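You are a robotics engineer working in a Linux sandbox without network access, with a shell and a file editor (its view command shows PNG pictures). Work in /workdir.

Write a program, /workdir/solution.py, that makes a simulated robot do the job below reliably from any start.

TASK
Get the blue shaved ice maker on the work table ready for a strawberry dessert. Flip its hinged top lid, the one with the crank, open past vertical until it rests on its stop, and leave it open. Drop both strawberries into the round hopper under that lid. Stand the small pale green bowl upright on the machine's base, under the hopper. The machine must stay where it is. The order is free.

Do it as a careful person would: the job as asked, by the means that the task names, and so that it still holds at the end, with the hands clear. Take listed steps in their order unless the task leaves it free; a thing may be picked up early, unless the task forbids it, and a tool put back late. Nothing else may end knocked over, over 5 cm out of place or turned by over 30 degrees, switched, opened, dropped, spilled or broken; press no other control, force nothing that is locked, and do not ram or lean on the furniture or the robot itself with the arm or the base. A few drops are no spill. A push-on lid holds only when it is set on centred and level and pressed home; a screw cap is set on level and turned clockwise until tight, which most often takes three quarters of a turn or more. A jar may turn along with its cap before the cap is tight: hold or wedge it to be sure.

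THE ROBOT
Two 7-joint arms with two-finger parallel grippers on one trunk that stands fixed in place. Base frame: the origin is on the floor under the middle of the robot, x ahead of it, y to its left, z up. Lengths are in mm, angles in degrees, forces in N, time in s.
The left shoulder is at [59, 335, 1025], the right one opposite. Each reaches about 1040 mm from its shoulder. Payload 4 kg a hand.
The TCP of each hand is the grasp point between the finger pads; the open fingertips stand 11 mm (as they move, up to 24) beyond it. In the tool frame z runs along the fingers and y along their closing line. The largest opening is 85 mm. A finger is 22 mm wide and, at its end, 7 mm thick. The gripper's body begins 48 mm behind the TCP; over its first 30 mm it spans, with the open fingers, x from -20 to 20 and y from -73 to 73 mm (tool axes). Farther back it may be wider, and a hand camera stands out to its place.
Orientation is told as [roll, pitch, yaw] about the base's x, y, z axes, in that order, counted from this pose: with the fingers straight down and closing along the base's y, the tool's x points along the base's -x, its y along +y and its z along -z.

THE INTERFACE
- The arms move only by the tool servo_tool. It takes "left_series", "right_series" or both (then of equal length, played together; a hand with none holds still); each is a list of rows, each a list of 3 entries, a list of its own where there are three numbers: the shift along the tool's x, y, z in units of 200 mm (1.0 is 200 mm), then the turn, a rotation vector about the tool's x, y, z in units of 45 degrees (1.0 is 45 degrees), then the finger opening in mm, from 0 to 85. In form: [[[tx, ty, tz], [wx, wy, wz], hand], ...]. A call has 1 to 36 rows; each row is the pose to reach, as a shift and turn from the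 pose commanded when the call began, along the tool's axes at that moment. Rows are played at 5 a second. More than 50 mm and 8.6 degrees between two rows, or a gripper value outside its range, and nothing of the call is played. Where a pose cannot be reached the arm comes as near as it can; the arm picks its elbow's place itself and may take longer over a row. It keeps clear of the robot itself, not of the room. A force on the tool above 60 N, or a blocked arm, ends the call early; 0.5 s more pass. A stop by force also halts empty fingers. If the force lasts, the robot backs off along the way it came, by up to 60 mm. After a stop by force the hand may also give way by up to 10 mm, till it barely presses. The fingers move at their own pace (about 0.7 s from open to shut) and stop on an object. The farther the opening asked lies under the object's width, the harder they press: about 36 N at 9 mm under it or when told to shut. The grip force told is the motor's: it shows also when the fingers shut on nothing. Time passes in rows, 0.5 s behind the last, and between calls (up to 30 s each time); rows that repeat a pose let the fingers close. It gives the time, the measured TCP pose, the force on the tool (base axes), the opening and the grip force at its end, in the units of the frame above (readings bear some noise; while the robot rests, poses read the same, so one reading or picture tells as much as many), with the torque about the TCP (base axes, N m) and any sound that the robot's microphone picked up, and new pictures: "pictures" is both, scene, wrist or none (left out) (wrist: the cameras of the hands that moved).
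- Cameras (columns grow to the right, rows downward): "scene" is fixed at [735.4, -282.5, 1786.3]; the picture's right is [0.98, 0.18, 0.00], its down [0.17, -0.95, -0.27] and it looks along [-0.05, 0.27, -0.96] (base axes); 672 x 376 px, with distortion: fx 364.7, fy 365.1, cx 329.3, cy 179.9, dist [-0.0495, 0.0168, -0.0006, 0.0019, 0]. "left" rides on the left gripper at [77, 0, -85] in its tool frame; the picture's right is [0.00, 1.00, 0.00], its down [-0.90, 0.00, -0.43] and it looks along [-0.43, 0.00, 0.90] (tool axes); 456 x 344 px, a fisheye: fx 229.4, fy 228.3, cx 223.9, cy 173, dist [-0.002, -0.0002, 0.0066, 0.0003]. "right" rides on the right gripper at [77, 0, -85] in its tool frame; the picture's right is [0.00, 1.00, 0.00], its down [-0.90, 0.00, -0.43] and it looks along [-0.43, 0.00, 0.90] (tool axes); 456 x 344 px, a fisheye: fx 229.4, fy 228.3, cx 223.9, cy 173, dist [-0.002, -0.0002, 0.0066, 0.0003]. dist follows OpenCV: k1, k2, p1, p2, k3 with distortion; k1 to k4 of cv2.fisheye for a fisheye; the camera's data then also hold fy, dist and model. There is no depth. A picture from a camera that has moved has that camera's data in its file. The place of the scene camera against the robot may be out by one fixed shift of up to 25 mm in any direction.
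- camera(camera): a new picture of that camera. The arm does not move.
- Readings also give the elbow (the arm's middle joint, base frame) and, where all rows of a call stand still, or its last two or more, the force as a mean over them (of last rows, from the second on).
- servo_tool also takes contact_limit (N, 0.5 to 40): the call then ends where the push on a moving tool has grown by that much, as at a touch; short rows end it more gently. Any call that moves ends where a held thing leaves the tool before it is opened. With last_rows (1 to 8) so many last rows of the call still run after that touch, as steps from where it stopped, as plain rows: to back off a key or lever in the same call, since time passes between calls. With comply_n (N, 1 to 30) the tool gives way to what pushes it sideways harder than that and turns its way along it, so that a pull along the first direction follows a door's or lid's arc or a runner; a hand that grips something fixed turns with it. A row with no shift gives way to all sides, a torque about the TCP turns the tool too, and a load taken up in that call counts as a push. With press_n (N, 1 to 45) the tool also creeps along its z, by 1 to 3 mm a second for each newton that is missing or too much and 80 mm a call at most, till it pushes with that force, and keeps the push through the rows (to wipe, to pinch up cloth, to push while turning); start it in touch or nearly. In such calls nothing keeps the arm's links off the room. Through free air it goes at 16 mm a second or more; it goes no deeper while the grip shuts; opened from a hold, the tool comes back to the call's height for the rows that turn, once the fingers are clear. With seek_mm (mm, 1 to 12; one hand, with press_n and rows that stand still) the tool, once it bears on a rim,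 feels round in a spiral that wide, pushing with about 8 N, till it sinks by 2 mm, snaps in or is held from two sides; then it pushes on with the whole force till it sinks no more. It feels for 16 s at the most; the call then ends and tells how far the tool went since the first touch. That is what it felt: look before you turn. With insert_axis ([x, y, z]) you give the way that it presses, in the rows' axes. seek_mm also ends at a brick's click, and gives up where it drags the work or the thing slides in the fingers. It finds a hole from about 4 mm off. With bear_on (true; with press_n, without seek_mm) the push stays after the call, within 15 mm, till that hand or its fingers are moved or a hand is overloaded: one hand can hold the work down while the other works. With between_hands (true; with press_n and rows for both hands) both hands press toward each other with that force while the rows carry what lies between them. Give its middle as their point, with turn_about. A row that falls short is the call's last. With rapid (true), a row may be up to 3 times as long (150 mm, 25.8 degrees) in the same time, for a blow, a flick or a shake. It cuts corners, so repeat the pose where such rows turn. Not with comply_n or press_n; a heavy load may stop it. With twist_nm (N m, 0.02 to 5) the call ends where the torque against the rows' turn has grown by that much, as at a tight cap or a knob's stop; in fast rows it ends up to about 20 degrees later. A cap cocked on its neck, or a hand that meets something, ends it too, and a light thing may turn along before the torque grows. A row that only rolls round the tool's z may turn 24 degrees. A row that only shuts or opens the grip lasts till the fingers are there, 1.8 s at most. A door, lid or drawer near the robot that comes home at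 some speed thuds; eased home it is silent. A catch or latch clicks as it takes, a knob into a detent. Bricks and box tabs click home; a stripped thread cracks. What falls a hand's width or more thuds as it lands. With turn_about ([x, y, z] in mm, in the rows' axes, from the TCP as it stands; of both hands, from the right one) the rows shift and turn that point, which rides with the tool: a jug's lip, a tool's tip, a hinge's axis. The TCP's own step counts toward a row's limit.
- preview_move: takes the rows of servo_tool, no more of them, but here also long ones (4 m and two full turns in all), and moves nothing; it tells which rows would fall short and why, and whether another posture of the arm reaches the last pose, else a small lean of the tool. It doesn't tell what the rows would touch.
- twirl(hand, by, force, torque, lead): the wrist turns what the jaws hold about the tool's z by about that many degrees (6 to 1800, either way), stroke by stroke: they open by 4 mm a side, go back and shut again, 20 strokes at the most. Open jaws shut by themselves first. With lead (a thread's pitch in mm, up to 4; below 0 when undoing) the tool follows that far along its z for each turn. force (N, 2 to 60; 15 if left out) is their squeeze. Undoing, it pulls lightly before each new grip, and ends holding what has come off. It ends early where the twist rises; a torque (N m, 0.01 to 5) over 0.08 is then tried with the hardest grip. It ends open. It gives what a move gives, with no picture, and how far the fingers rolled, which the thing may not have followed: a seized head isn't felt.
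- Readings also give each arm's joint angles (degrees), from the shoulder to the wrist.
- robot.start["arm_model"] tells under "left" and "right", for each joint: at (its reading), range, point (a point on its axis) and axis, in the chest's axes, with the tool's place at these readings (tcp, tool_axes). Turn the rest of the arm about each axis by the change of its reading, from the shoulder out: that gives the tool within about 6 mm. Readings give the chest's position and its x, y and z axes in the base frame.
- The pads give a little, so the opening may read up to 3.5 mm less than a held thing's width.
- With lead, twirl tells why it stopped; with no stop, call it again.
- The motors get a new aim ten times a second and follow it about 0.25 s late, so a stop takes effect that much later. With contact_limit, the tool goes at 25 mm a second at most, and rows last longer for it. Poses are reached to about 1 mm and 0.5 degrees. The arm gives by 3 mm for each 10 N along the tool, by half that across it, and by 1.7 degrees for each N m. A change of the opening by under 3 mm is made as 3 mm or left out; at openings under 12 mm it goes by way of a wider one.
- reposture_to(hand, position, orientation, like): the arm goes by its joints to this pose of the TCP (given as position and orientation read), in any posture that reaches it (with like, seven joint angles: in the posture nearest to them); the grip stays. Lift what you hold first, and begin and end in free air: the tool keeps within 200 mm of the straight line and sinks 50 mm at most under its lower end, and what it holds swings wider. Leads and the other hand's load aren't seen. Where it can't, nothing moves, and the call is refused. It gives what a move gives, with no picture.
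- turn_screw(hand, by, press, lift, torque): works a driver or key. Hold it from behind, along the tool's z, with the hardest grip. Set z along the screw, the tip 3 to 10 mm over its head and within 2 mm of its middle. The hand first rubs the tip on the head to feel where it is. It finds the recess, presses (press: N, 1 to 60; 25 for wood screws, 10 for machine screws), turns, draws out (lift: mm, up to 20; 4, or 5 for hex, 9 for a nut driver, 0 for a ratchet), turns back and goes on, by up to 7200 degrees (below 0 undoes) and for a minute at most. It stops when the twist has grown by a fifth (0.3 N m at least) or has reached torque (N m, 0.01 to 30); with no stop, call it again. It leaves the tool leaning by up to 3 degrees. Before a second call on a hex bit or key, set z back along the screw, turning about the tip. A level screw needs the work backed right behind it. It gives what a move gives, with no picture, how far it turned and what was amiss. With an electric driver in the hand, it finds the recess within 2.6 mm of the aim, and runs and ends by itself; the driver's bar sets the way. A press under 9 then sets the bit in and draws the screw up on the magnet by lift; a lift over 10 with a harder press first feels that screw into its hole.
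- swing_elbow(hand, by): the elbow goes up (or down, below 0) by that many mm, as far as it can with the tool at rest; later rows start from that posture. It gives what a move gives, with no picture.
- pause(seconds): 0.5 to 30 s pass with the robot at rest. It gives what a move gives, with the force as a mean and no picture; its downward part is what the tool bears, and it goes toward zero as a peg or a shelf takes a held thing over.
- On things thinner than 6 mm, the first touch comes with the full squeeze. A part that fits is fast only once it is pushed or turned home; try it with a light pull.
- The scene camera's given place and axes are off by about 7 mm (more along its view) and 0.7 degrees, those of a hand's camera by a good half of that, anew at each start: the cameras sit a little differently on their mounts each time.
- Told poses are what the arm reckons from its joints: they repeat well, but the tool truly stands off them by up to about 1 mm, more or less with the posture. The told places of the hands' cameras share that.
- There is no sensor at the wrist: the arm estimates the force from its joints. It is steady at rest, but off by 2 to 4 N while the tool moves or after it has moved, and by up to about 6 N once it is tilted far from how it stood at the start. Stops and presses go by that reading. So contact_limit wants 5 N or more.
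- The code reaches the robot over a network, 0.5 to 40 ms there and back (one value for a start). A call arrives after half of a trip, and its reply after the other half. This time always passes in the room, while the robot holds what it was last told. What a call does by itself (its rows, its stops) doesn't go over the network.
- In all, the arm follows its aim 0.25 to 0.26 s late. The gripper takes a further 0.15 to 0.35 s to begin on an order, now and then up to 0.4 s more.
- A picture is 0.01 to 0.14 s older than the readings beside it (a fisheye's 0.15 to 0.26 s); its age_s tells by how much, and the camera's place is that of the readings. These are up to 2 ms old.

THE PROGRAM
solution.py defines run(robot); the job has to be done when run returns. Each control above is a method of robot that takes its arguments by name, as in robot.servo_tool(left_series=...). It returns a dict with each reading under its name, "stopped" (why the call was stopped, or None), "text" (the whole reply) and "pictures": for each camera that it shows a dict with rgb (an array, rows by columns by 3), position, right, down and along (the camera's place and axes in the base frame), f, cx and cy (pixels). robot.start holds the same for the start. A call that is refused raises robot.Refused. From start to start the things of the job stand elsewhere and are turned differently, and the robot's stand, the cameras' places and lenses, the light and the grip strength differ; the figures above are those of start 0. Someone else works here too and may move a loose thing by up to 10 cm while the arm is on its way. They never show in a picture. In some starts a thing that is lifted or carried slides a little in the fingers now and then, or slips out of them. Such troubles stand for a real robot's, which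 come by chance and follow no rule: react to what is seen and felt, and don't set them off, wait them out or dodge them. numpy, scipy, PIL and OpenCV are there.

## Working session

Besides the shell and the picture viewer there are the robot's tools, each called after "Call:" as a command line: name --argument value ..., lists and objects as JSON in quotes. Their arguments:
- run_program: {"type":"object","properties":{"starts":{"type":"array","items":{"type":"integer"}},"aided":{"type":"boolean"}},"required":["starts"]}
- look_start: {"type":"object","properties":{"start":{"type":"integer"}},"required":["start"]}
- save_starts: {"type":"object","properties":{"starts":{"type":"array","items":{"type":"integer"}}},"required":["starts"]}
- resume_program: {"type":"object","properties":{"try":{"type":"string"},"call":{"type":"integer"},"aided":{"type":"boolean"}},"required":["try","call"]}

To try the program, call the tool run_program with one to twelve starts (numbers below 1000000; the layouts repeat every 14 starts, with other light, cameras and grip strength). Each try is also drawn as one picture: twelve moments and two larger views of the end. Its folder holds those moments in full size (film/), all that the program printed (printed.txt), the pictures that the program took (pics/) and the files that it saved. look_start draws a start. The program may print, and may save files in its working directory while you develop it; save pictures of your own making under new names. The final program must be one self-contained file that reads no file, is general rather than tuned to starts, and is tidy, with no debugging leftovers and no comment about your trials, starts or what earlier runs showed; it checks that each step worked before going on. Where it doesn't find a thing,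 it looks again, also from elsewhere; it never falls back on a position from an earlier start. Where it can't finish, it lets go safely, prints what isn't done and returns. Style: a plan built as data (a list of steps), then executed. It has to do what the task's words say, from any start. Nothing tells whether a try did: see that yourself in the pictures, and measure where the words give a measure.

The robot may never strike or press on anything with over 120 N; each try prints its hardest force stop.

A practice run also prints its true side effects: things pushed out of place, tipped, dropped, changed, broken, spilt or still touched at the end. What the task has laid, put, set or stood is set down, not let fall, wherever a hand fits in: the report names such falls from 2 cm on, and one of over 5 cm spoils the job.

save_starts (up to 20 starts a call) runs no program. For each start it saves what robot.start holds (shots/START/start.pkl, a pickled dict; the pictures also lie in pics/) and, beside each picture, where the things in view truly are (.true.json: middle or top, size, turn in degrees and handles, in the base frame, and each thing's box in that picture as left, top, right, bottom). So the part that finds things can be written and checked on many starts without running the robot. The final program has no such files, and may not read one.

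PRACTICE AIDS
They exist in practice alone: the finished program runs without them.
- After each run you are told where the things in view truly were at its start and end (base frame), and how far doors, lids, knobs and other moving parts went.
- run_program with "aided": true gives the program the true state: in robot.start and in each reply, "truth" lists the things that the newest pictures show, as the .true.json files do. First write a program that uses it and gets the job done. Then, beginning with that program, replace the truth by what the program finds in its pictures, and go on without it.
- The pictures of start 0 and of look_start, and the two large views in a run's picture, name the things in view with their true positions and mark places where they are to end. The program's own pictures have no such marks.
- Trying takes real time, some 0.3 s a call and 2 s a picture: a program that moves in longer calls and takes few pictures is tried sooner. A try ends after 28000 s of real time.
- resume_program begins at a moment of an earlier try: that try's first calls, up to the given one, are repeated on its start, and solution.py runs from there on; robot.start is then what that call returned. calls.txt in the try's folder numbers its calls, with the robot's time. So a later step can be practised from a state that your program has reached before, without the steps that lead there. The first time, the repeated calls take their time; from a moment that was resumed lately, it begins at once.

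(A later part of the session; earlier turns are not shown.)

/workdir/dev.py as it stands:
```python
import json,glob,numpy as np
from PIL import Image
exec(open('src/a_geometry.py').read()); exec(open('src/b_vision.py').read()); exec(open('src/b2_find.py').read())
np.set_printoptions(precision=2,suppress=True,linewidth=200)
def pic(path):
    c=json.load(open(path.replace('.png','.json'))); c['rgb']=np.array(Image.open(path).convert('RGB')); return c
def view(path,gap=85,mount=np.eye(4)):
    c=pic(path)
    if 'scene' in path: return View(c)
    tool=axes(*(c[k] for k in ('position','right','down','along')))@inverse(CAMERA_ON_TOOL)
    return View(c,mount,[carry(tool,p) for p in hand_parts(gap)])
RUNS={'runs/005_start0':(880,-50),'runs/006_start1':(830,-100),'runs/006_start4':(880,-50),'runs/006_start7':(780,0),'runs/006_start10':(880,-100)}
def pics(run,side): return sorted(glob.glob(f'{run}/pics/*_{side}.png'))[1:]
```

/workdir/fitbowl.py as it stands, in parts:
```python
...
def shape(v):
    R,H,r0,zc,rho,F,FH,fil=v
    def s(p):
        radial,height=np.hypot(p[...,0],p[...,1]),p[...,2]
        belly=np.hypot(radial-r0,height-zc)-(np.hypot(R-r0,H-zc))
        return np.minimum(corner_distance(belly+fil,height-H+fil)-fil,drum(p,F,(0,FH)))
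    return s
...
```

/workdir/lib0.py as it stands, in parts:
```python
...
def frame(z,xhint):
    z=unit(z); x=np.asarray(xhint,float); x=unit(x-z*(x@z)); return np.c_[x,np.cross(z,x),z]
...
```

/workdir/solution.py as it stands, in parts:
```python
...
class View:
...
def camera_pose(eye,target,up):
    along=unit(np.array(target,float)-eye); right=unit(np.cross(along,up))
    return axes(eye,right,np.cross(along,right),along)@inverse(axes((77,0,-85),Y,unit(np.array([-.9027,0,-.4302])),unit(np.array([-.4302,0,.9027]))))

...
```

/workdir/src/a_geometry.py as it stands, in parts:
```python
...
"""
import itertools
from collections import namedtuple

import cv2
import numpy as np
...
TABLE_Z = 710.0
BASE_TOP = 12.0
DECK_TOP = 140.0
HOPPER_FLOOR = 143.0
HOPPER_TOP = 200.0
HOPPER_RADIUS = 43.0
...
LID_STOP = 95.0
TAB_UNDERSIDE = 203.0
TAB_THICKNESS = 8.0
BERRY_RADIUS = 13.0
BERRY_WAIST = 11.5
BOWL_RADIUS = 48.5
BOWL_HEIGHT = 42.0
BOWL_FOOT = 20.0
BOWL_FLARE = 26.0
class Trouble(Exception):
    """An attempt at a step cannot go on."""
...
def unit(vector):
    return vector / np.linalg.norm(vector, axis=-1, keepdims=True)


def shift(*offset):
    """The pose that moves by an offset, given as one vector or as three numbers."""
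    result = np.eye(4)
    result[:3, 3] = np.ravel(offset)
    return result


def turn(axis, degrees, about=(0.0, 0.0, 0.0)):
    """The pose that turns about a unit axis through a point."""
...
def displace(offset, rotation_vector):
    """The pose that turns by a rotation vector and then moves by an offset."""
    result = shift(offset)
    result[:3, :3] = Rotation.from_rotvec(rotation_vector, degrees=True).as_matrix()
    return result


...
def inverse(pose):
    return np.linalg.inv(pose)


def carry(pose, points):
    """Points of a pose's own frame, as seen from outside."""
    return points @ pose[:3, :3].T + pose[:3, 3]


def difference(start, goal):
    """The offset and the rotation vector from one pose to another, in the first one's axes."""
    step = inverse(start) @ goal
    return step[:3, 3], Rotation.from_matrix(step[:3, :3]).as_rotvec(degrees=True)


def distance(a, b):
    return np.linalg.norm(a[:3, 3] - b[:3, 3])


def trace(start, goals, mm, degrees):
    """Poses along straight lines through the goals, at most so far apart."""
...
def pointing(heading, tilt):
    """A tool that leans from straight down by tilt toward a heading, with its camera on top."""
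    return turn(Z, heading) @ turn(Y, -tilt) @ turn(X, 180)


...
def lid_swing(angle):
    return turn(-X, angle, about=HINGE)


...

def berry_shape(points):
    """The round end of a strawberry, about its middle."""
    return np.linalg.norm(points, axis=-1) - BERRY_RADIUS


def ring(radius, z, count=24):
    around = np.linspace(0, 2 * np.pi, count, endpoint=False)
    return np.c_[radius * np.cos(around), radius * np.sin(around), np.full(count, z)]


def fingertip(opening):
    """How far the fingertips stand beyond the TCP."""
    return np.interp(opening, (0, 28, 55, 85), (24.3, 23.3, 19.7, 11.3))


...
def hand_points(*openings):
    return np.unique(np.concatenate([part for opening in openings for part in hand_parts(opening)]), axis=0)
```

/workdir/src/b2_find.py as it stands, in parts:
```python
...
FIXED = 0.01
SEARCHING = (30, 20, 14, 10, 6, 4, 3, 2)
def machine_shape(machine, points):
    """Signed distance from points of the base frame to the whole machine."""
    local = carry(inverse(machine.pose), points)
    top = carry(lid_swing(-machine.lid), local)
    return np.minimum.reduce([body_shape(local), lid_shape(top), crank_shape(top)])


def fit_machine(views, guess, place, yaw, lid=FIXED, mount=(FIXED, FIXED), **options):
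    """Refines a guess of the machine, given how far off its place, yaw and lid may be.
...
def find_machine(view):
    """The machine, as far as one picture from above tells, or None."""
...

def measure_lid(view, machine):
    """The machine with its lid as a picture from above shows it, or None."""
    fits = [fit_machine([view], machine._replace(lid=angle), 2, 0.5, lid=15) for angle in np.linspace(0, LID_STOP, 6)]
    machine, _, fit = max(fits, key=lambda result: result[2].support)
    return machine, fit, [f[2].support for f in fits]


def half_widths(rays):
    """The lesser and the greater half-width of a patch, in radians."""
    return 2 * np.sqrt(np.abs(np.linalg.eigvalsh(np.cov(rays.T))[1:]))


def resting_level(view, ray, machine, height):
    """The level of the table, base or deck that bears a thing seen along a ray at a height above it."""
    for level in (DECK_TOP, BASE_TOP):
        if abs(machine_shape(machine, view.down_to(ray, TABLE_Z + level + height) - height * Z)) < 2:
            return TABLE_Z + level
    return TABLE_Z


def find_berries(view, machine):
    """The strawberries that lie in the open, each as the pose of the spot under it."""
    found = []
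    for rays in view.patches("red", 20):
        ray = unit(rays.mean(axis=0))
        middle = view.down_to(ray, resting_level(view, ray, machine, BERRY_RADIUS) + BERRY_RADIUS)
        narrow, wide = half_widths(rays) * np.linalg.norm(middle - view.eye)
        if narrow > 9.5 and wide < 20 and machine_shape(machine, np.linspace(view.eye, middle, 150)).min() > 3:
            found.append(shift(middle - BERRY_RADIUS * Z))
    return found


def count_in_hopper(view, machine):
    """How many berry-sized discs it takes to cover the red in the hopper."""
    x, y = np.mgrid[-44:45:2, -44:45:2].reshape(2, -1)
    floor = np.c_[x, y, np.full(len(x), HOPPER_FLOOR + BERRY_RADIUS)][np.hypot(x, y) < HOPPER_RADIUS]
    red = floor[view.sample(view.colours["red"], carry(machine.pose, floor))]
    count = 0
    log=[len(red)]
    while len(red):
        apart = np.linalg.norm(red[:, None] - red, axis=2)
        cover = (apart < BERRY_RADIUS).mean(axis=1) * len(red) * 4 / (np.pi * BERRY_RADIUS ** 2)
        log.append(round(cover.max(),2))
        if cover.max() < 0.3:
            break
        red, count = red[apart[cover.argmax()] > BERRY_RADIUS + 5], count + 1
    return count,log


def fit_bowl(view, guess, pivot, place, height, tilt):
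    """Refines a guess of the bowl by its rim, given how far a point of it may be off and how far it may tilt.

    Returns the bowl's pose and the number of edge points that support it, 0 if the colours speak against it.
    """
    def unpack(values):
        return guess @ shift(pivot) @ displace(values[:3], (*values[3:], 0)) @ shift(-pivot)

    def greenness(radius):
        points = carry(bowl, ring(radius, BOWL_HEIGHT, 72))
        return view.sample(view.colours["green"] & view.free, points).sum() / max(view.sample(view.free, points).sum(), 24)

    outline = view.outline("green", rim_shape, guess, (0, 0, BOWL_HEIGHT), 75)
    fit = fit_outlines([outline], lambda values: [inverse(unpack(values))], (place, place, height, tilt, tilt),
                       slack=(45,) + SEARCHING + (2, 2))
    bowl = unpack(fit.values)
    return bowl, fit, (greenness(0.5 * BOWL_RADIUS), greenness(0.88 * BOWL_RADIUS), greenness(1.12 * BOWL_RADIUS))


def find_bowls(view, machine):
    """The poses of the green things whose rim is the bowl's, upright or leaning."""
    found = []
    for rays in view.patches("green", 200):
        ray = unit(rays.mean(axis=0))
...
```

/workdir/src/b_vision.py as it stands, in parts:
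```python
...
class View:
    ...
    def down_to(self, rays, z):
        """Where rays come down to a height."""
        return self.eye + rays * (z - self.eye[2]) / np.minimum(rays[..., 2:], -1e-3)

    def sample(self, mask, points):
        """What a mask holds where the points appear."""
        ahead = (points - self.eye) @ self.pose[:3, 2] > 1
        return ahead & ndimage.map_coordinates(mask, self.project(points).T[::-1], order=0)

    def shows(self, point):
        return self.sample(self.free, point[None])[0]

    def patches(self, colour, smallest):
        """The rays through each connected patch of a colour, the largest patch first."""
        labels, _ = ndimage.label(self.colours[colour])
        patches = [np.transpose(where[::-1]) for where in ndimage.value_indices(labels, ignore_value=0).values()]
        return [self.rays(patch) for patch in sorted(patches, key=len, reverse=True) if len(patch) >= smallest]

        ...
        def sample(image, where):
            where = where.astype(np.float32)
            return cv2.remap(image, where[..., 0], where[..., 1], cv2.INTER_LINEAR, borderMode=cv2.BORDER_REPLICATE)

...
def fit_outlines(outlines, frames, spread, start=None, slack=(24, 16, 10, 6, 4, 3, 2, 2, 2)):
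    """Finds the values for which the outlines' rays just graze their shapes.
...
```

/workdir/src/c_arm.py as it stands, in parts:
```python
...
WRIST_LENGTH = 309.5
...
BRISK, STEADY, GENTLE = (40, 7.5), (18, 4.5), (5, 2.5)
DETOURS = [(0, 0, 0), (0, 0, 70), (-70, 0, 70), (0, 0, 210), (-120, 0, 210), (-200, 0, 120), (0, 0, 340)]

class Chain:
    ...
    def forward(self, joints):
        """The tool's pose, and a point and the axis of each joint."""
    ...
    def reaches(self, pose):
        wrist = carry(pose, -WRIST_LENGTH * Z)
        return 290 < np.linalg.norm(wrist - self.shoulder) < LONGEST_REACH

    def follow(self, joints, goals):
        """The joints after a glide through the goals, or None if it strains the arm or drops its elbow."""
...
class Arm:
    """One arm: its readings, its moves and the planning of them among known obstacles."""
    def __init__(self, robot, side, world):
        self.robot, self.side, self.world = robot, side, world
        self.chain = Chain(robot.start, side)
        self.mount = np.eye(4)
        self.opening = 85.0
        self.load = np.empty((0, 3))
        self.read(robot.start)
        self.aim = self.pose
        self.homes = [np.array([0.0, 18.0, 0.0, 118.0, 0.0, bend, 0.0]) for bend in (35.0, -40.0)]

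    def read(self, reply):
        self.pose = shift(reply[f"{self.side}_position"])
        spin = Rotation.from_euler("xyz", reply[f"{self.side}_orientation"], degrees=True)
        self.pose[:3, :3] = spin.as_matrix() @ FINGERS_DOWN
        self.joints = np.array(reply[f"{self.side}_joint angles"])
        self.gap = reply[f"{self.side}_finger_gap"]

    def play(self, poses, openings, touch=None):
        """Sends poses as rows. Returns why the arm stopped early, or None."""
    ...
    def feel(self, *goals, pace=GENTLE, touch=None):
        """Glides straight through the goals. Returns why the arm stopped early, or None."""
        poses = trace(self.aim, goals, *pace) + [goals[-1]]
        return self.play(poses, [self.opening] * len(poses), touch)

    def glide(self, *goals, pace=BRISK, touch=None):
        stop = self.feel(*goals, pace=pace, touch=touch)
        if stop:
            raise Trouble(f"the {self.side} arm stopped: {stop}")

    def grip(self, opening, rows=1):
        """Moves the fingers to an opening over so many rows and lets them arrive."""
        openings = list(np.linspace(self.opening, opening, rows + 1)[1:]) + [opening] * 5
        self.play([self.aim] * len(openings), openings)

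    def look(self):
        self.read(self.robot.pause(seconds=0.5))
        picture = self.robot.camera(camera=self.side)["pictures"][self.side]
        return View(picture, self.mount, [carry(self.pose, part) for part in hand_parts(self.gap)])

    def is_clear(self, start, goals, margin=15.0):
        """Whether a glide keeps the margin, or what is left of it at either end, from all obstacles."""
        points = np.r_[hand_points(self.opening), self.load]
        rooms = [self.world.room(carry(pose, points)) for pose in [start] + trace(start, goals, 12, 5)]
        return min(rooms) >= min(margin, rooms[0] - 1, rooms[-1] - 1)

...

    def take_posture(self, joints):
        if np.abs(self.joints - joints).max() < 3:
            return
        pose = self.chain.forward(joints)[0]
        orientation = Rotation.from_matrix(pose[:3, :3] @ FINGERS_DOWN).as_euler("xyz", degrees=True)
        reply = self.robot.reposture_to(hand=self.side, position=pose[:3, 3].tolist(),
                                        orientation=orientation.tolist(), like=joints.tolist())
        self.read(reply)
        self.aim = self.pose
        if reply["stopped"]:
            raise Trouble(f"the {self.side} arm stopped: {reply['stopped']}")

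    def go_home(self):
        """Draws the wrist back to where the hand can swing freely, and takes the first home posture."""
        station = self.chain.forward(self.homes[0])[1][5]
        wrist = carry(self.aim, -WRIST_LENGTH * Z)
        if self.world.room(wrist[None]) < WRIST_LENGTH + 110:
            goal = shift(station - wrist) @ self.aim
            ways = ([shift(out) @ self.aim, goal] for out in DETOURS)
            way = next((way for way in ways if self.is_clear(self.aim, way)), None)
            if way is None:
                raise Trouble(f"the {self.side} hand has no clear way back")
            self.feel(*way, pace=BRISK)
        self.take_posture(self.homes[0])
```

```bash
cd /workdir; python - <<'E'
s=open('src/b2_find.py').read()
a=s.index('def measure_lid('); b=s.index('def half_widths(')
s=s[:a]+'''def measure_lid(view, machine):
    """The machine with its lid as a picture from above shows it, or None."""
    fits = [fit_machine([view], machine._replace(lid=angle), 2, 0.5, lid=15) for angle in np.linspace(0, LID_STOP, 6)]
    machine, _, fit = max(fits, key=lambda result: result[2].support)
    LOG("lid", round(machine.lid, 1), fit.values[:3], round(fit.share, 2), [f[2].support for f in fits])
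    return machine if fit.support > 60 else None


'''+s[b:]
a=s.index('def count_in_hopper(')
s=s[:a]+'''def count_in_hopper(view, machine):
    """How many berry-sized discs it takes to cover the red in the hopper."""
    x, y = np.mgrid[-44:45:2, -44:45:2].reshape(2, -1)
    floor = np.c_[x, y, np.full(len(x), HOPPER_FLOOR + BERRY_RADIUS)][np.hypot(x, y) < HOPPER_RADIUS]
    red = floor[view.sample(view.colours["red"], carry(machine.pose, floor))]
    per_berry = len(floor) * (BERRY_RADIUS / HOPPER_RADIUS) ** 2
    count = 0
    while len(red):
        apart = np.linalg.norm(red[:, None] - red, axis=2)
        cover = (apart < BERRY_RADIUS).sum(axis=1)
        LOG("cover", round(cover.max() / per_berry, 2))
        if cover.max() < 0.3 * per_berry:
            break
        red, count = red[apart[cover.argmax()] > BERRY_RADIUS + 5], count + 1
    return count


def fit_bowl(view, guess, pivot, place, height, tilt):
    """Refines a guess of the bowl by its rim, given how far off a point of it and its tilt may be.

    Returns the bowl's pose and how many edge points support it, or 0 if the colours speak against it.
    """
    def unpack(values):
        return guess @ shift(pivot) @ displace(values[:3], (*values[3:], 0)) @ shift(-pivot)

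    def greenness(share_of_radius):
        points = carry(bowl, ring(share_of_radius * BOWL_RADIUS, BOWL_HEIGHT, 72))
        shown = view.sample(view.free, points)
        return view.sample(view.colours["green"], points)[shown].sum() / max(shown.sum(), 24)

    outline = view.outline("green", rim_shape, guess, (0, 0, BOWL_HEIGHT), 75)
    fit = fit_outlines([outline], lambda values: [inverse(unpack(values))], (place, place, height, tilt, tilt),
                       slack=(45, *SEARCHING, 2, 2))
    bowl = unpack(fit.values)
    is_bowl = min(greenness(0.5), greenness(0.88)) > 0.7 and greenness(1.12) < 0.3
    return bowl, fit.support if is_bowl else 0


def find_bowls(view, machine):
    """The poses of the green things that have the bowl's rim, upright or else leaning."""
    found, rim = [], BOWL_HEIGHT * Z
    for rays in view.patches("green", 200):
        ray = unit(rays.mean(axis=0))
        level = resting_level(view, ray, machine, BOWL_HEIGHT, (BASE_TOP,))
        middle = view.down_to(ray, level + BOWL_HEIGHT)
        narrow, wide = half_widths(rays) * np.linalg.norm(middle - view.eye)
        if ray[2] < -0.35 and narrow > 14 and 32 < wide < 62:
            upright, support = fit_bowl(view, shift(middle - rim), rim, 20, FIXED, FIXED)
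            leaning, rival = fit_bowl(view, shift(view.down_to(ray, TABLE_Z + BOWL_HEIGHT + 6) - rim), rim, 20, 3, 12)
            if max(support, rival) > 45:
                found.append(upright if support > 0.65 * rival else leaning)
    return found
'''
s=s.replace('''def resting_level(view, ray, machine, height):
    """The level of the table, base or deck that bears a thing seen along a ray at a height above it."""
    for level in (DECK_TOP, BASE_TOP):
''','''def resting_level(view, ray, machine, height, levels):
    """The level of the machine, or else the table, that bears a thing seen along a ray at a height above it."""
    for level in levels:
''').replace('''        middle = view.down_to(ray, resting_level(view, ray, machine, BERRY_RADIUS) + BERRY_RADIUS)
''','''        level = resting_level(view, ray, machine, BERRY_RADIUS, (DECK_TOP, BASE_TOP))
        middle = view.down_to(ray, level + BERRY_RADIUS)
''')
open('src/b2_find.py','w').write(s)

s=open('src/a_geometry.py').read()
a=s.index('def berry_shape'); b=s.index('def ring(')
s=s[:a]+'''def berry_shape(points):
    """The room that a strawberry takes up, lying on the origin."""
    return np.linalg.norm(points - BERRY_RADIUS * Z, axis=-1) - BERRY_RADIUS - 3


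'''+s[b:]
s=s.replace("import itertools\nfrom collections import namedtuple\n","import itertools\nfrom collections import namedtuple\nfrom functools import partial\n")
open('src/a_geometry.py','w').write(s)

s=open('src/c_arm.py').read()
s=s.replace('''        self.gap = reply[f"{self.side}_finger_gap"]
''','''        self.gap = reply[f"{self.side}_finger_gap"]
        self.squeeze = reply[f"{self.side}_grip_force"]
''')
s=s.replace('''        self.homes = [np.array([0.0, 18.0, 0.0, 118.0, 0.0, bend, 0.0]) for bend in (35.0, -40.0)]
''','')
s=s.replace("self.homes","HOMES").replace("DETOURS = [","HOMES = [np.array([0.0, 18.0, 0.0, 118.0, 0.0, bend, 0.0]) for bend in (35.0, -40.0)]\nDETOURS = [")
a=s.index('    def is_clear('); b=s.index('    def take_posture(')
s=s[:a]+'''    def is_clear(self, start, goals):
        """Whether a glide keeps its margin, or what is left of it at either end, from all obstacles."""
        hand = hand_points(self.opening)
        rooms = [min(self.world.room(carry(pose, hand)), self.world.room(carry(pose, self.load)) + 10)
                 for pose in [start] + trace(start, goals, 12, 5)]
        return min(rooms) >= min(15, rooms[0] - 1, rooms[-1] - 1)

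    def route(self, start, joints, goal, then, detours):
        """The shortest clear way to a goal after which the arm can still do the glide 'then', or None."""
        ways = [[shift(out) @ start, shift(back) @ goal, goal] for out in detours for back in detours]
        ways.sort(key=lambda way: sum(distance(a, b) for a, b in zip([start] + way, way)))
        clear = (way for way in ways if all(map(self.chain.reaches, way[1:])) and self.is_clear(start, way))
        for way in itertools.islice(clear, 3):
            if self.chain.follow(joints, way + list(then)) is not None:
                return way
        return None

    def travel(self, goal, then=(), detours=DETOURS):
        """Goes to a goal, an empty hand by way of a home posture if need be. Returns False if there is no way."""
        if not all(map(self.chain.reaches, [goal, *then])):
            return False
        way = self.route(self.aim, self.joints, goal, then, detours)
        for home in HOMES:
            if way is None and not len(self.load):
                way = self.route(self.chain.forward(home)[0], home, goal, then, detours)
                if way is not None:
                    LOG("via home", home[5])
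                    self.go_home()
                    self.take_posture(home)
        if way is not None:
            self.glide(*way, pace=STEADY if len(self.load) else BRISK)
        return way is not None

'''+s[b:]
s=s.replace('''        if self.world.room(wrist[None]) < WRIST_LENGTH + 110:
''','''        if np.linalg.norm(station - wrist) > 20 and self.world.room(wrist[None]) < WRIST_LENGTH + 110:
''')
open('src/c_arm.py','w').write(s)
E
cat > src/d_job.py <<'E'


# ---------------------------------------------------------------- the loose things

def berry_grasps():
    """Tool poses in a strawberry's frame, the steepest first, with the fingertips just above the table."""
    attitudes = itertools.product(range(10, 56, 5), range(-60, 61, 15))
    for tilt, heading in sorted(attitudes, key=lambda attitude: attitude[0] + 0.3 * abs(attitude[1])):
        inset = (BERRY_WAIST - 2.5) / (np.cos(np.radians(tilt)) + np.sin(np.radians(tilt)))
        yield shift(0, 0, BERRY_WAIST) @ pointing(heading, tilt) @ shift(11 - inset, 0, inset - fingertip(26))


def rim_grasp(lean):
    """A pinch on the bowl's wall at its -y side, with the hand leaning back along the rim."""
    wall = shift(0, 2 - BOWL_RADIUS, BOWL_HEIGHT) @ turn(X, BOWL_FLARE)
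    corner = carry(pointing(0, lean), np.array([-11, 0, fingertip(3)]))
    return wall @ shift(-0.9 * corner[0], 0, -19 - corner[2]) @ pointing(0, lean)


def bowl_grasps():
    for lean, heading in itertools.product((35, 45, 55), (15, 0, -15, 30, -30, -45, -60)):
        yield turn(Z, heading) @ rim_grasp(lean)


Kind = namedtuple("Kind", "name find shape hull grasps opening closing firmness widths lift")
Thing = namedtuple("Thing", "kind pose")

BERRY = Kind("strawberry", find_berries, berry_shape, np.r_[ring(BERRY_RADIUS, BERRY_RADIUS, 8), ring(5, 0, 4)],
             berry_grasps, opening=50, closing=(29.5, 26.5, 23.5, 20.5), firmness=2.5, widths=(19, 33), lift=25)
BOWL = Kind("bowl", find_bowls, bowl_shape, np.r_[ring(BOWL_RADIUS, BOWL_HEIGHT), ring(BOWL_FOOT, 0, 12)],
            bowl_grasps, opening=30, closing=(0,), firmness=10, widths=(2, 14), lift=16)


class World:
    """What has been seen on the table."""

    def __init__(self):
        self.machine = None
        self.obstacles = []

    def room(self, points):
        """The least distance from any of the points to the table or a thing on it."""
        gaps = [points[:, 2] - TABLE_Z]
        gaps += [thing.kind.shape(carry(inverse(thing.pose), points)) for thing in self.obstacles]
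        if self.machine is not None:
            gaps.append(machine_shape(self.machine, points))
        return np.min(gaps, initial=np.inf)

    def sight(self, view, kind, near):
        """The pose of the thing of a kind that is nearest to a pose, or None. All else counts as an obstacle."""
        things = [Thing(each, pose) for each in (BERRY, BOWL) for pose in each.find(view, self.machine)]
        target = min((thing for thing in things if thing.kind is kind),
                     key=lambda thing: distance(thing.pose, near), default=None)
        self.obstacles = [thing for thing in self.obstacles if not view.shows(thing.pose[:3, 3])]
        self.obstacles += [thing for thing in things if thing is not target]
        LOG("  sight", *[(t.kind.name[0], *t.pose[:3, 3].round(1).tolist(), round(float(np.degrees(np.arccos(min(1, t.pose[2, 2])))))) for t in things])
        return None if target is None else target.pose


# ---------------------------------------------------------------- the steps

# Camera stations as (eye, target, up). Lookouts are in the base frame, the others lie about the machine.
LOOKOUTS = {side: [((620, sign * y, TABLE_Z + 400), (800, sign * y, TABLE_Z), Z) for y in (200, 450, 0)]
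            for side, sign in (("left", 1), ("right", -1))}
SURVEY = {
    "left": [((-120, 60, 420), (0, 0, 130), Z), ((-200, 10, 330), (0, 0, 120), Z - Y),
             ((-130, 180, 340), (0, 0, 120), Z + X + Y)],
    "right": [((-70, -30, 440), (0, 0, 140), X), ((-130, -170, 350), (0, 0, 120), Z + X),
              ((-220, -70, 310), (0, 0, 130), 0.3 * Z - Y)],
}
OVER_HOPPER = [((-35, -5, 460), (x, y, 140), X) for x in (30, 80, 130, 180) for y in (0, -50, 50)]
BEFORE_BASE = [((x, -200, z), (10, -15, 40), X + 0.3 * Z) for x, z in ((-50, 180), (-100, 180), (-140, 160))]

STAND_OFFS = (170, 70, 0)
LOW_DETOURS = [(0, 0, 0), (0, -70, 0), (-70, 0, 0), (0, -140, 0)]
TOUCH = 7
LID_CAGE = 24
DROP_POINT = (10, -8, HOPPER_TOP + 15)
BOWL_PLACE = (0, -18, BASE_TOP)
BOWL_ENTRY = 9


class Job:
    """The actions that make up the job, and the checks that tell whether they worked."""

    def __init__(self, robot):
        self.robot, self.world = robot, World()
        self.arms = [Arm(robot, side, self.world) for side in ("left", "right")]
        self.arm = self.arms[0]
        self.scene_mount = np.eye(4)
        self.calibrated = False
        self.picked_at = None
        self.top = None

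    def use(self, arm):
        """Makes an arm the working one, with the other out of its way."""
        if arm is not self.arm:
            self.arm.go_home()
            self.arm = arm
        return arm

    def nearest_arm(self, pose):
        return min(self.arms, key=lambda arm: np.linalg.norm(arm.chain.shoulder - pose[:3, 3]))

    def front_arm(self):
        return self.nearest_arm(self.world.machine.pose @ shift(0, -200, 0))

    def scene(self):
        return View(self.robot.camera(camera="scene")["pictures"]["scene"], self.scene_mount)

    def views_from(self, arm, stations, frame):
        """Pictures from those of the stations that an arm can get to, taken as they are asked for."""
        for station in stations:
            if self.use(arm).travel(frame @ camera_pose(*station)):
                yield arm.look()

    def search(self, arms, attempt):
        """Pictures of the table from one place after another; every other attempt begins with the hands."""
        if attempt % 2 == 0:
            yield self.scene()
        for arm in arms:
            yield from self.views_from(arm, LOOKOUTS[arm.side], np.eye(4))
            if self.calibrated:
                yield from self.views_from(arm, SURVEY[arm.side], shift(self.world.machine.pose[:3, 3]))
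        self.arm.go_home()
        yield self.scene()

    # -- the machine

    def survey(self, attempt):
        """Finds the machine and measures it with each hand, which also calibrates the cameras."""
        for arm in self.arms:
            arm.go_home()
            arm.mount = np.eye(4)
        self.world.machine = next(filter(None, map(find_machine, self.search(self.arms, attempt))), None)
        if self.world.machine is None:
            raise Trouble("the machine is nowhere to be seen")
        LOG("coarse", self.world.machine.pose[:2, 3])
        for arm, doubt in zip(self.arms, (15, 1.5)):
            views = []
            for view in self.views_from(arm, SURVEY[arm.side], shift(self.world.machine.pose[:3, 3])):
                if arm is self.arms[0] and not views:
                    self.world.machine = find_machine(view) or self.world.machine
                views.append(view)
            if len(views) < 2:
                raise Trouble(f"the {arm.side} hand cannot get around the machine")
            machine, mount, fit = fit_machine(views, self.world.machine, doubt, doubt / 5, mount=(4, 0.35))
            LOG("survey", arm.side, machine.pose[:2, 3], round(np.degrees(machine.pose[1, 0]), 2), fit.values[4:], round(fit.share, 2))
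            if fit.share < 0.45:
                raise Trouble(f"the {arm.side} hand's pictures do not agree on the machine")
            self.world.machine, arm.mount = machine, mount
        self.calibrated = True

    def machine_is_known(self):
        return self.calibrated

    def align_scene_camera(self):
        """Shifts the fixed camera so that it sees the machine where the hands do."""
        view = self.scene()
        seen = find_machine(view)
        if seen is not None:
            offset = self.world.machine.pose[:3, 3] - seen.pose[:3, 3]
            self.scene_mount = self.scene_mount @ shift(offset @ view.pose[:3, :3])

    def inspect_top(self):
        """Measures the lid and counts what lies in the hopper, unless nothing was done since the last look."""
        if self.top is None:
            self.arm.grip(85)
            for arm in sorted(self.arms, key=lambda arm: arm is not self.arm):
                for view in self.views_from(arm, OVER_HOPPER, shift(self.world.machine.pose[:3, 3])):
                    machine = measure_lid(view, self.world.machine)
                    if machine is not None:
                        self.world.machine = self.world.machine._replace(lid=min(machine.lid, LID_STOP))
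                        self.top = machine.lid, count_in_hopper(view, machine)
                        return self.top
            raise Trouble("the top of the machine cannot be made out")
        return self.top

    # -- the lid

    def open_lid(self, attempt):
        """Slides the half-open fingers over and under the tab, and follows the lid's arc up to its stop."""
        machine, arm = self.world.machine, self.use(self.front_arm())
        cage = shift(-10, -63, TAB_UNDERSIDE + TAB_THICKNESS / 2) @ pointing(0, 90) @ turn(Z, 90)
        lifting = shift(0, 0, (LID_CAGE - TAB_THICKNESS) / 2) @ cage
        start = machine.pose @ lid_swing(machine.lid) @ cage
        end = LID_STOP + 2 + min(attempt, 2) / 2
        arc = [machine.pose @ lid_swing(angle) @ lifting for angle in np.linspace(machine.lid, end, 33)]
        arm.grip(LID_CAGE)
        if not arm.travel(start @ shift(0, 0, -90), [start] + arc):
            raise Trouble("the lid's tab is out of reach")
        arm.glide(start, touch=TOUCH)
        arm.glide(*arc, pace=STEADY)
        self.world.machine = machine._replace(lid=LID_STOP)
        arm.glide(machine.pose @ lid_swing(LID_STOP) @ cage, pace=GENTLE)
        arm.glide(arm.aim @ shift(0, 0, -90))

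    def lid_is_open(self):
        return self.inspect_top()[0] > LID_STOP - 1.5

    # -- picking up

    def hover_over(self, kind, thing, arms):
        """Takes an open hand to the start of a clear approach to a thing. Returns the grasp in the thing's frame."""
        hand = hand_points(kind.opening)
        for arm, grasp in itertools.product(arms, kind.grasps()):
            tool = thing @ grasp
            way = [tool @ shift(0, 0, -back) for back in np.linspace(STAND_OFFS[0], 0, 6)]
            swept = np.concatenate([carry(shift(0, 0, 6) @ pose, hand) for pose in way + [shift(0, 0, kind.lift) @ tool]])
            if arm.chain.reaches(tool) and self.world.room(swept) > 8:
                self.use(arm).grip(kind.opening)
                if arm.travel(way[0], [tool]):
                    return grasp
        raise Trouble(f"the {kind.name} is out of reach")

    def reach_around(self, kind, thing, arms):
        """Nears a thing in stages with a look at each, and begins anew wherever it turns out to lie elsewhere."""
        for _ in range(6):
            grasp = self.hover_over(kind, thing, arms)
            hover = self.arm.aim
            for stand_off in STAND_OFFS:
                self.arm.glide(thing @ grasp @ shift(0, 0, -stand_off), touch=TOUCH)
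                seen = self.world.sight(self.arm.look(), kind, thing)
                if seen is None or distance(seen, thing) > 5:
                    break
                if stand_off == 0:
                    return thing, grasp
                thing = seen
            self.arm.glide(hover)
            thing = self.world.sight(self.arm.look(), kind, thing) if seen is None else seen
            if thing is None:
                raise Trouble(f"the {kind.name} is no longer there")
        raise Trouble(f"the {kind.name} does not stay in one place")

    def pick_up(self, kind, arms, attempt):
        """Finds a thing, grips it no harder than it needs and lifts it. Returns the grasp in the thing's frame."""
        self.world.obstacles = []
        sightings = (self.world.sight(view, kind, self.world.machine.pose) for view in self.search(arms, attempt))
        thing = next((pose for pose in sightings if pose is not None), None)
        if thing is None:
            raise Trouble(f"no {kind.name} is to be seen")
        thing, grasp = self.reach_around(kind, thing, arms)
        arm = self.arm
        for opening in kind.closing:
            if arm.opening == kind.opening or arm.squeeze < kind.firmness:
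                arm.grip(opening)
                LOG("  grip", opening, arm.gap, arm.squeeze)
        arm.load = carry(inverse(grasp), kind.hull)
        self.picked_at = Thing(kind, shift(0, 0, kind.lift) @ arm.aim)
        self.check_hold()
        arm.glide(self.picked_at.pose, pace=GENTLE)
        self.check_hold()
        return grasp

    def is_holding(self):
        kind = self.picked_at.kind
        return self.arm.squeeze > kind.firmness / 3 and kind.widths[0] < self.arm.gap < kind.widths[1]

    def check_hold(self):
        LOG("  hold", self.arm.gap, self.arm.squeeze)
        if not self.is_holding():
            raise Trouble(f"the {self.picked_at.kind.name} is not in the fingers")

    def release(self, opening):
        self.arm.grip(opening, rows=6)
        self.arm.load, self.picked_at = np.empty((0, 3)), None

    def let_go(self):
        """Sets what the hand holds down where it came from, and draws the hand back."""
        arm = self.arm
        if self.picked_at is not None:
            if self.is_holding():
                arm.travel(self.picked_at.pose, detours=LOW_DETOURS + DETOURS[1:])
                height = carry(arm.aim, arm.load)[:, 2].min() - TABLE_Z
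                arm.feel(shift(0, 0, -height) @ arm.aim, touch=5)
            self.release(self.picked_at.kind.opening)
        if self.world.room(carry(arm.aim, hand_points(arm.opening))) < 60:
            arm.feel(arm.aim @ shift(0, 0, -80), pace=STEADY)
        arm.go_home()

    # -- the strawberries

    def drop_berry(self, attempt):
        """Takes a strawberry from the table and lets it go just over the hopper's mouth."""
        grasp = self.pick_up(BERRY, sorted(self.arms, key=lambda arm: arm is self.front_arm()), attempt)
        arm, held = self.arm, carry(inverse(grasp), BERRY_WAIST * Z)
        mouth = shift(carry(self.world.machine.pose, np.array(DROP_POINT)))
        for tilt, heading in itertools.product((60, 50, 70), (0, -15, 15, -30, 30)):
            tool = mouth @ pointing(heading, tilt) @ shift(-held)
            above = shift(-40, 0, 30) @ tool
            if self.world.room(carry(tool, hand_points(38))) > 4 and arm.travel(above, [tool]):
                LOG("  drop", tilt, heading)
                arm.glide(tool, pace=GENTLE)
                self.check_hold()
                self.release(38)
                arm.glide(above)
                return
        raise Trouble("there is no way to the hopper")

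    def hopper_holds(self, count):
        return self.inspect_top()[1] >= count

    # -- the bowl

    def bowl_placing(self, grasp):
        """The tool's pose that sets the bowl on the base, tipped no more than the hand needs to pass under the deck."""
        shut, opened = hand_points(self.arm.gap), hand_points(BOWL.opening)
        for tilt, heading in itertools.product(range(0, 22, 2), (15, 0, -15, 30, -30)):
            tool = (self.world.machine.pose @ shift(BOWL_PLACE) @ turn(Z, heading)
                    @ turn(X, tilt, about=-BOWL_FOOT * Y) @ grasp)
            swept = [carry(shift(0, 0, BOWL_ENTRY) @ tool, shut)]
            swept += [carry(tool @ shift(0, 0, -back), opened) for back in (0, 25, 50)]
            if self.arm.chain.reaches(tool) and self.world.room(np.concatenate(swept)) > 5:
                LOG("  placing", tilt, heading)
                return tool
        raise Trouble("the hand does not fit under the deck")

    def place_bowl(self, attempt):
        """Carries the bowl low over the table, slides it in from the front and lowers it until it touches."""
        grasp = self.pick_up(BOWL, [self.front_arm()], attempt)
        grasp = turn(Z, -90 - np.degrees(np.arctan2(grasp[1, 3], grasp[0, 3]))) @ grasp
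        arm, outward = self.arm, -130 * self.world.machine.pose[:3, 1]
        entry = shift(0, 0, BOWL_ENTRY) @ self.bowl_placing(grasp)
        drawn_in = shift(min(entry[0, 3] - arm.aim[0, 3], 0), 0, 0) @ arm.aim
        if arm.is_clear(arm.aim, [drawn_in]):
            arm.glide(drawn_in, pace=STEADY)
        if not arm.travel(shift(outward) @ entry, [entry], LOW_DETOURS):
            raise Trouble("there is no way to the machine's front")

        bowl, support = fit_bowl(arm.look(), arm.pose @ inverse(grasp), grasp[:3, 3], 4, 4, 8)
        LOG("  in hand", *difference(arm.pose @ inverse(grasp), bowl), support)
        self.check_hold()
        if support > 30:
            grasp = inverse(bowl) @ arm.pose
        tool = self.bowl_placing(grasp)
        entry = shift(0, 0, BOWL_ENTRY) @ tool
        arm.glide(shift(outward) @ entry, pace=GENTLE)
        arm.glide(entry, touch=TOUCH)
        self.check_hold()
        LOG("  down", arm.feel(shift(0, 0, -6) @ tool, pace=(1.5, 1), touch=5) is not None, arm.pose[:3, 3] - tool[:3, 3])
        self.release(BOWL.opening)
        arm.glide(arm.aim @ shift(0, 0, -70), pace=GENTLE)

    def bowl_is_placed(self):
        """Whether the bowl is seen upright on the base, with its middle under the hopper."""
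        machine = self.world.machine
        for view in self.views_from(self.front_arm(), BEFORE_BASE, machine.pose):
            for bowl in find_bowls(view, machine):
                x, y, z = carry(inverse(machine.pose), bowl[:3, 3])
                LOG("  placed", np.array([x, y, z]), round(float(bowl[2, 2]), 4))
                return np.hypot(x, y) < 32 and abs(z - BASE_TOP) < 4 and bowl[2, 2] > np.cos(np.radians(6))
        return False


# ---------------------------------------------------------------- the plan

Step = namedtuple("Step", "aim action check attempts needs")

LOCATE = Step("locate the machine", Job.survey, Job.machine_is_known, attempts=3, needs=())
OPEN = Step("open the lid onto its stop", Job.open_lid, Job.lid_is_open, attempts=3, needs=(LOCATE,))
PLAN = [
    LOCATE,
    OPEN,
    Step("drop one strawberry into the hopper", Job.drop_berry, partial(Job.hopper_holds, count=1),
         attempts=5, needs=(LOCATE, OPEN)),
    Step("drop the other strawberry into the hopper", Job.drop_berry, partial(Job.hopper_holds, count=2),
         attempts=5, needs=(LOCATE, OPEN)),
    Step("stand the bowl on the base under the hopper", Job.place_bowl, Job.bowl_is_placed,
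         attempts=5, needs=(LOCATE,)),
]


def guarded(job, aim, call, *arguments):
    """The result of a call. After trouble it is None, and the hand has let go and drawn back."""
    try:
        return call(job, *arguments)
    except (Trouble, job.robot.Refused) as trouble:
        print(f"Trouble while trying to {aim}: {trouble}")
        if call is not Job.let_go:
            guarded(job, "let go", Job.let_go)
        return None


def perform(job, step):
    """Repeats a step until its check passes or its attempts are used up."""
    for attempt in range(step.attempts):
        job.top = None
        LOG("STEP", step.aim, attempt)
        guarded(job, step.aim, step.action, attempt)
        if guarded(job, step.aim, step.check):
            return True
    return False


def run(robot):
    job = Job(robot)
    done = []
    for step in PLAN:
        if all(need in done for need in step.needs) and perform(job, step):
            done.append(step)

    # Someone else works here too, so whatever was done is looked over once more and mended if need be.
    job.top = None
    done = [step for step in done if guarded(job, step.aim, step.check) or perform(job, step)]
    guarded(job, "let go", Job.let_go)
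    missing = [step.aim for step in PLAN if step not in done]
    print("Not done: " + "; ".join(missing) if missing else "The machine is ready.")
E
python - <<'E'
s=open('/workdir/src/d_job.py').read()
s=s.replace('''        self.calibrated = True

''','''        self.align_scene_camera()
        self.calibrated = True

''')
open('/workdir/src/d_job.py','w').write(s)
E
cat > build.py <<'E'
import sys,re,ast
parts=['a_geometry','b_vision','b2_find','c_arm','d_job']
s='\n\n\n'.join(open(f'src/{p}.py').read().strip('\n') for p in parts)+'\n'
if 'final' in sys.argv:
    s=''.join(l for l in s.splitlines(True) if not l.lstrip().startswith('LOG('))
    assert 'LOG' not in s
else:
    s+='\n\nnp.set_printoptions(precision=1,suppress=True,linewidth=200)\ndef LOG(*a): print(*a)\n'
    for extra in sys.argv[1:]: s+=open(extra).read()
ast.parse(s); open('solution.py','w').write(s); print(len(s.splitlines()),'lines; longest',max(map(len,s.splitlines())))
E
sed -i '1a LOG=lambda *a:None' dev.py; python build.py && python -c "import solution"
```

```text
1084 lines; longest 152
```

Call:
run_program --starts '[1]'

```text
start 1: the program ran to its end; ended at 269 s after 135 calls; force stops 0; side effects: none; picture: runs/008_start1/film.png
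truly, at the start (base frame, mm): ice hopper lid middle [830.0, -103.0, 920.0], turned to -0.0 degrees (shut 0.0, open 95.0); strawberry middle [902.0, 63.0, 725.0], turned 172.0 degrees; strawberry middle [941.0, 381.0, 725.0], turned -72.0 degrees; small side bowl middle [812.0, -340.0, 731.0], turned -32.0 degrees; shaved ice stand top [830.0, -120.0, 722.0], turned 0.0 degrees
truly, at the end (base frame, mm): ice hopper lid middle [830.0, -30.0, 974.0], turned to 95.0 degrees (shut 0.0, open 95.0); strawberry middle [831.0, -93.0, 867.0], turned -100.0 degrees; ice hopper top [830.0, -100.0, 853.0], turned 0.0 degrees; strawberry middle [816.0, -120.0, 866.0], turned -7.0 degrees; small side bowl middle [830.0, -119.0, 743.0], turned -28.0 degrees
truly, parts that move: ice hopper lid turns from 0 (shut) to 95 (open) degrees: -0 at the start, -0 to 95 on the way, 95 at the end; shaved ice crank turns from 0 (shut) to 360 (open) degrees: -0 at the start, -0.3 to -0 on the way, -0.3 at the end; dumpling press leaf turns from 0 (shut) to 180 (open) degrees: -0 at the start, -0 to -0 on the way, -0 at the end; hot water key slides from 0 (shut) to 2 (open) mm: -0 at the start, -0 to -0 on the way, -0 at the end; hot water unlock key slides from 0 (shut) to 2 (open) mm: -0 at the start, -0 to -0 on the way, -0 at the end; rice cooker start key slides from 0 (shut) to 2 (open) mm: -0 at the start, -0 to -0 on the way, -0 at the end
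STEP locate the machine 0
coarse [ 816.6 -111.9]
survey left [ 829.3 -100. ] 0.22 [ 0.8  0.  -0.5  0.3  0.1  0.2] 0.69
survey right [829.3 -99.9] 0.26 [ 4.8  0.9  3.9  0.4 -0.1 -0.2] 0.7
STEP open the lid onto its stop 0
lid 94.9 [ 0.2  0.3 -0.1] 0.62 [343, 337, 330, 336, 331, 414]
STEP drop one strawberry into the hopper 0
  sight ('s', 938.0, 364.2, 710.0, 0) ('s', 897.7, 56.9, 710.0, 0) ('b', 808.8, -337.9, 710.0, 0)
  sight ('s', 900.3, 62.7, 710.0, 0) ('s', 938.7, 378.8, 710.0, 0)
  sight ('s', 900.5, 62.3, 710.0, 0) ('s', 938.9, 378.2, 710.0, 0)
  sight ('s', 900.7, 62.6, 710.0, 0)
  sight ('s', 901.8, 62.3, 710.0, 0)
  grip 29.5 29.1 0.0
  grip 26.5 26.9 1.4
  grip 23.5 25.6 4.9
  hold 25.6 4.9
  hold 25.6 5.1
  drop 60 0
  hold 25.6 5.1
lid 94.8 [-0.7  0.2 -0.2] 0.74 [273, 280, 280, 279, 275, 352]
cover 0.95
STEP drop the other strawberry into the hopper 0
  sight ('s', 937.8, 364.3, 710.0, 0) ('b', 808.7, -338.0, 710.0, 0)
  sight ('s', 939.4, 380.1, 710.0, 0)
  sight ('s', 939.6, 380.5, 710.0, 0)
  sight ('s', 940.3, 380.1, 710.0, 0)
  sight ('s', 941.4, 380.5, 710.0, 0)
  grip 29.5 29.1 0.1
  grip 26.5 26.4 0.1
  grip 23.5 24.8 3.5
  hold 24.8 3.5
  hold 24.8 4.1
  drop 60 0
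  hold 24.3 2.3
lid 94.9 [-0.5 -0.  -0.2] 0.75 [283, 290, 289, 290, 287, 358]
cover 0.99
cover 0.83
STEP stand the bowl on the base under the hopper 0
  sight ('b', 808.8, -338.0, 710.0, 0)
  sight ('b', 811.3, -338.3, 710.0, 0)
  sight ('b', 811.3, -339.0, 710.0, 0)
  sight ('b', 811.1, -337.7, 710.0, 0)
  grip 0 5.1 37.6
  hold 5.1 37.6
  hold 5.1 37.2
  placing 8 15
  in hand [1.1 0.3 2.1] [2. 1. 0.] 72
  hold 5.1 37.9
  placing 8 15
  hold 5.1 38.0
  down True [ 0.7 -0.2  0.4]
  placed [  1.  -17.8  12. ] 1.0
lid 94.8 [-0.2 -0.2 -0.2] 0.76 [348, 340, 341, 326, 409, 432]
cover 0.99
cover 0.82
  placed [  0.8 -19.3  12.4] 0.9998
The machine is ready.
```

View /workdir/runs/008_start1/film.png

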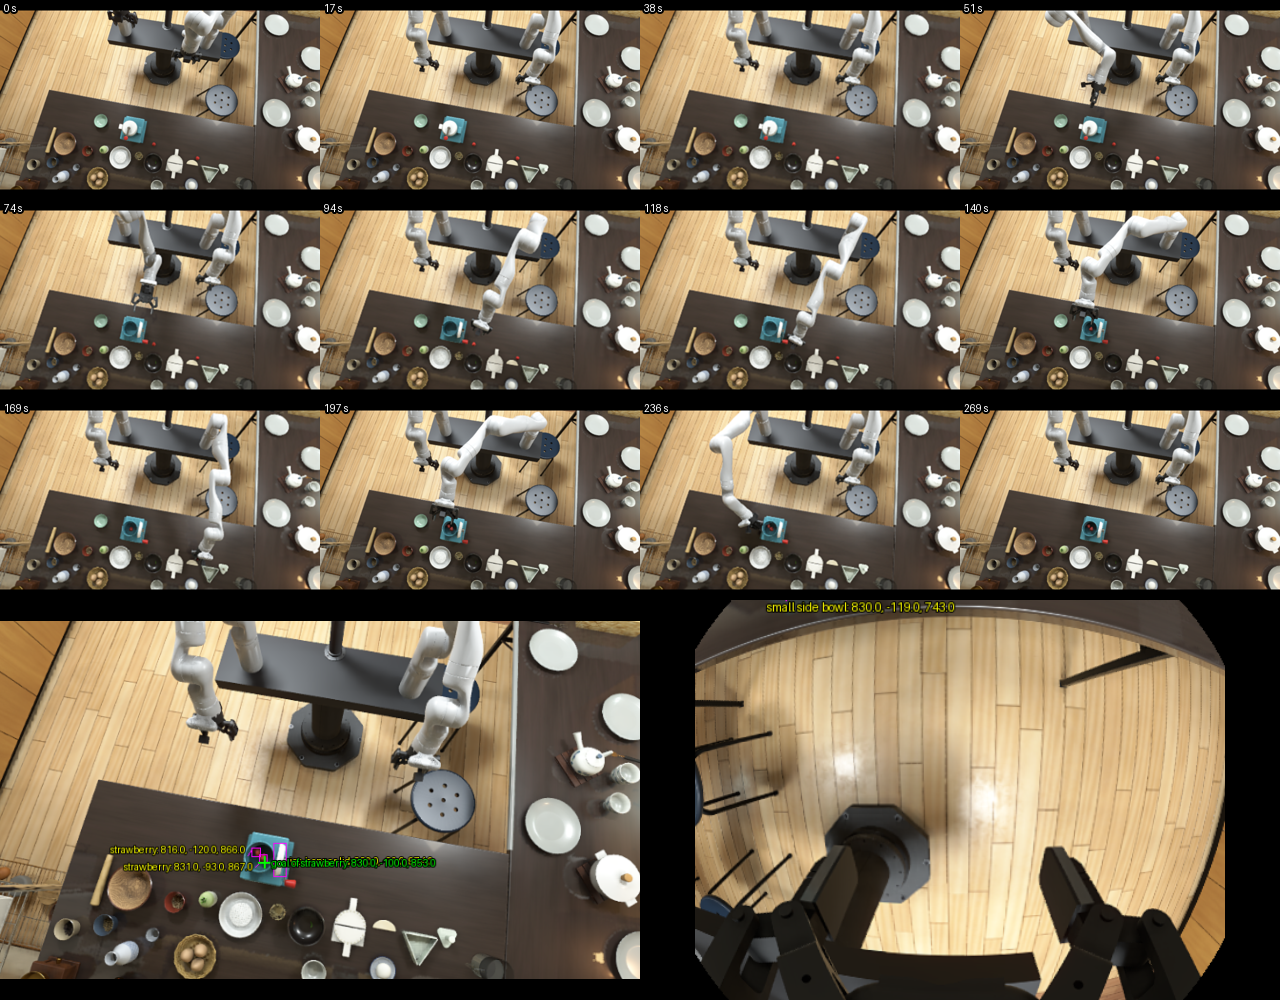

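```bash
cd /workdir; sed -i 's/closing=(29.5, 26.5, 23.5, 20.5), firmness=2.5/closing=(29, 26, 23, 20), firmness=3/' src/d_job.py
python - <<'E'
s=open('build.py').read()
s=s.replace("def LOG(*a): print(*a)\\n","def LOG(*a):\\n    with open(\"log.txt\",\"a\") as f: print(*a,file=f)\\n")
open('build.py','w').write(s)
E
python build.py; tail -4 solution.py
```

```text
1085 lines; longest 152

np.set_printoptions(precision=1,suppress=True,linewidth=200)
def LOG(*a):
    with open("log.txt","a") as f: print(*a,file=f)
```

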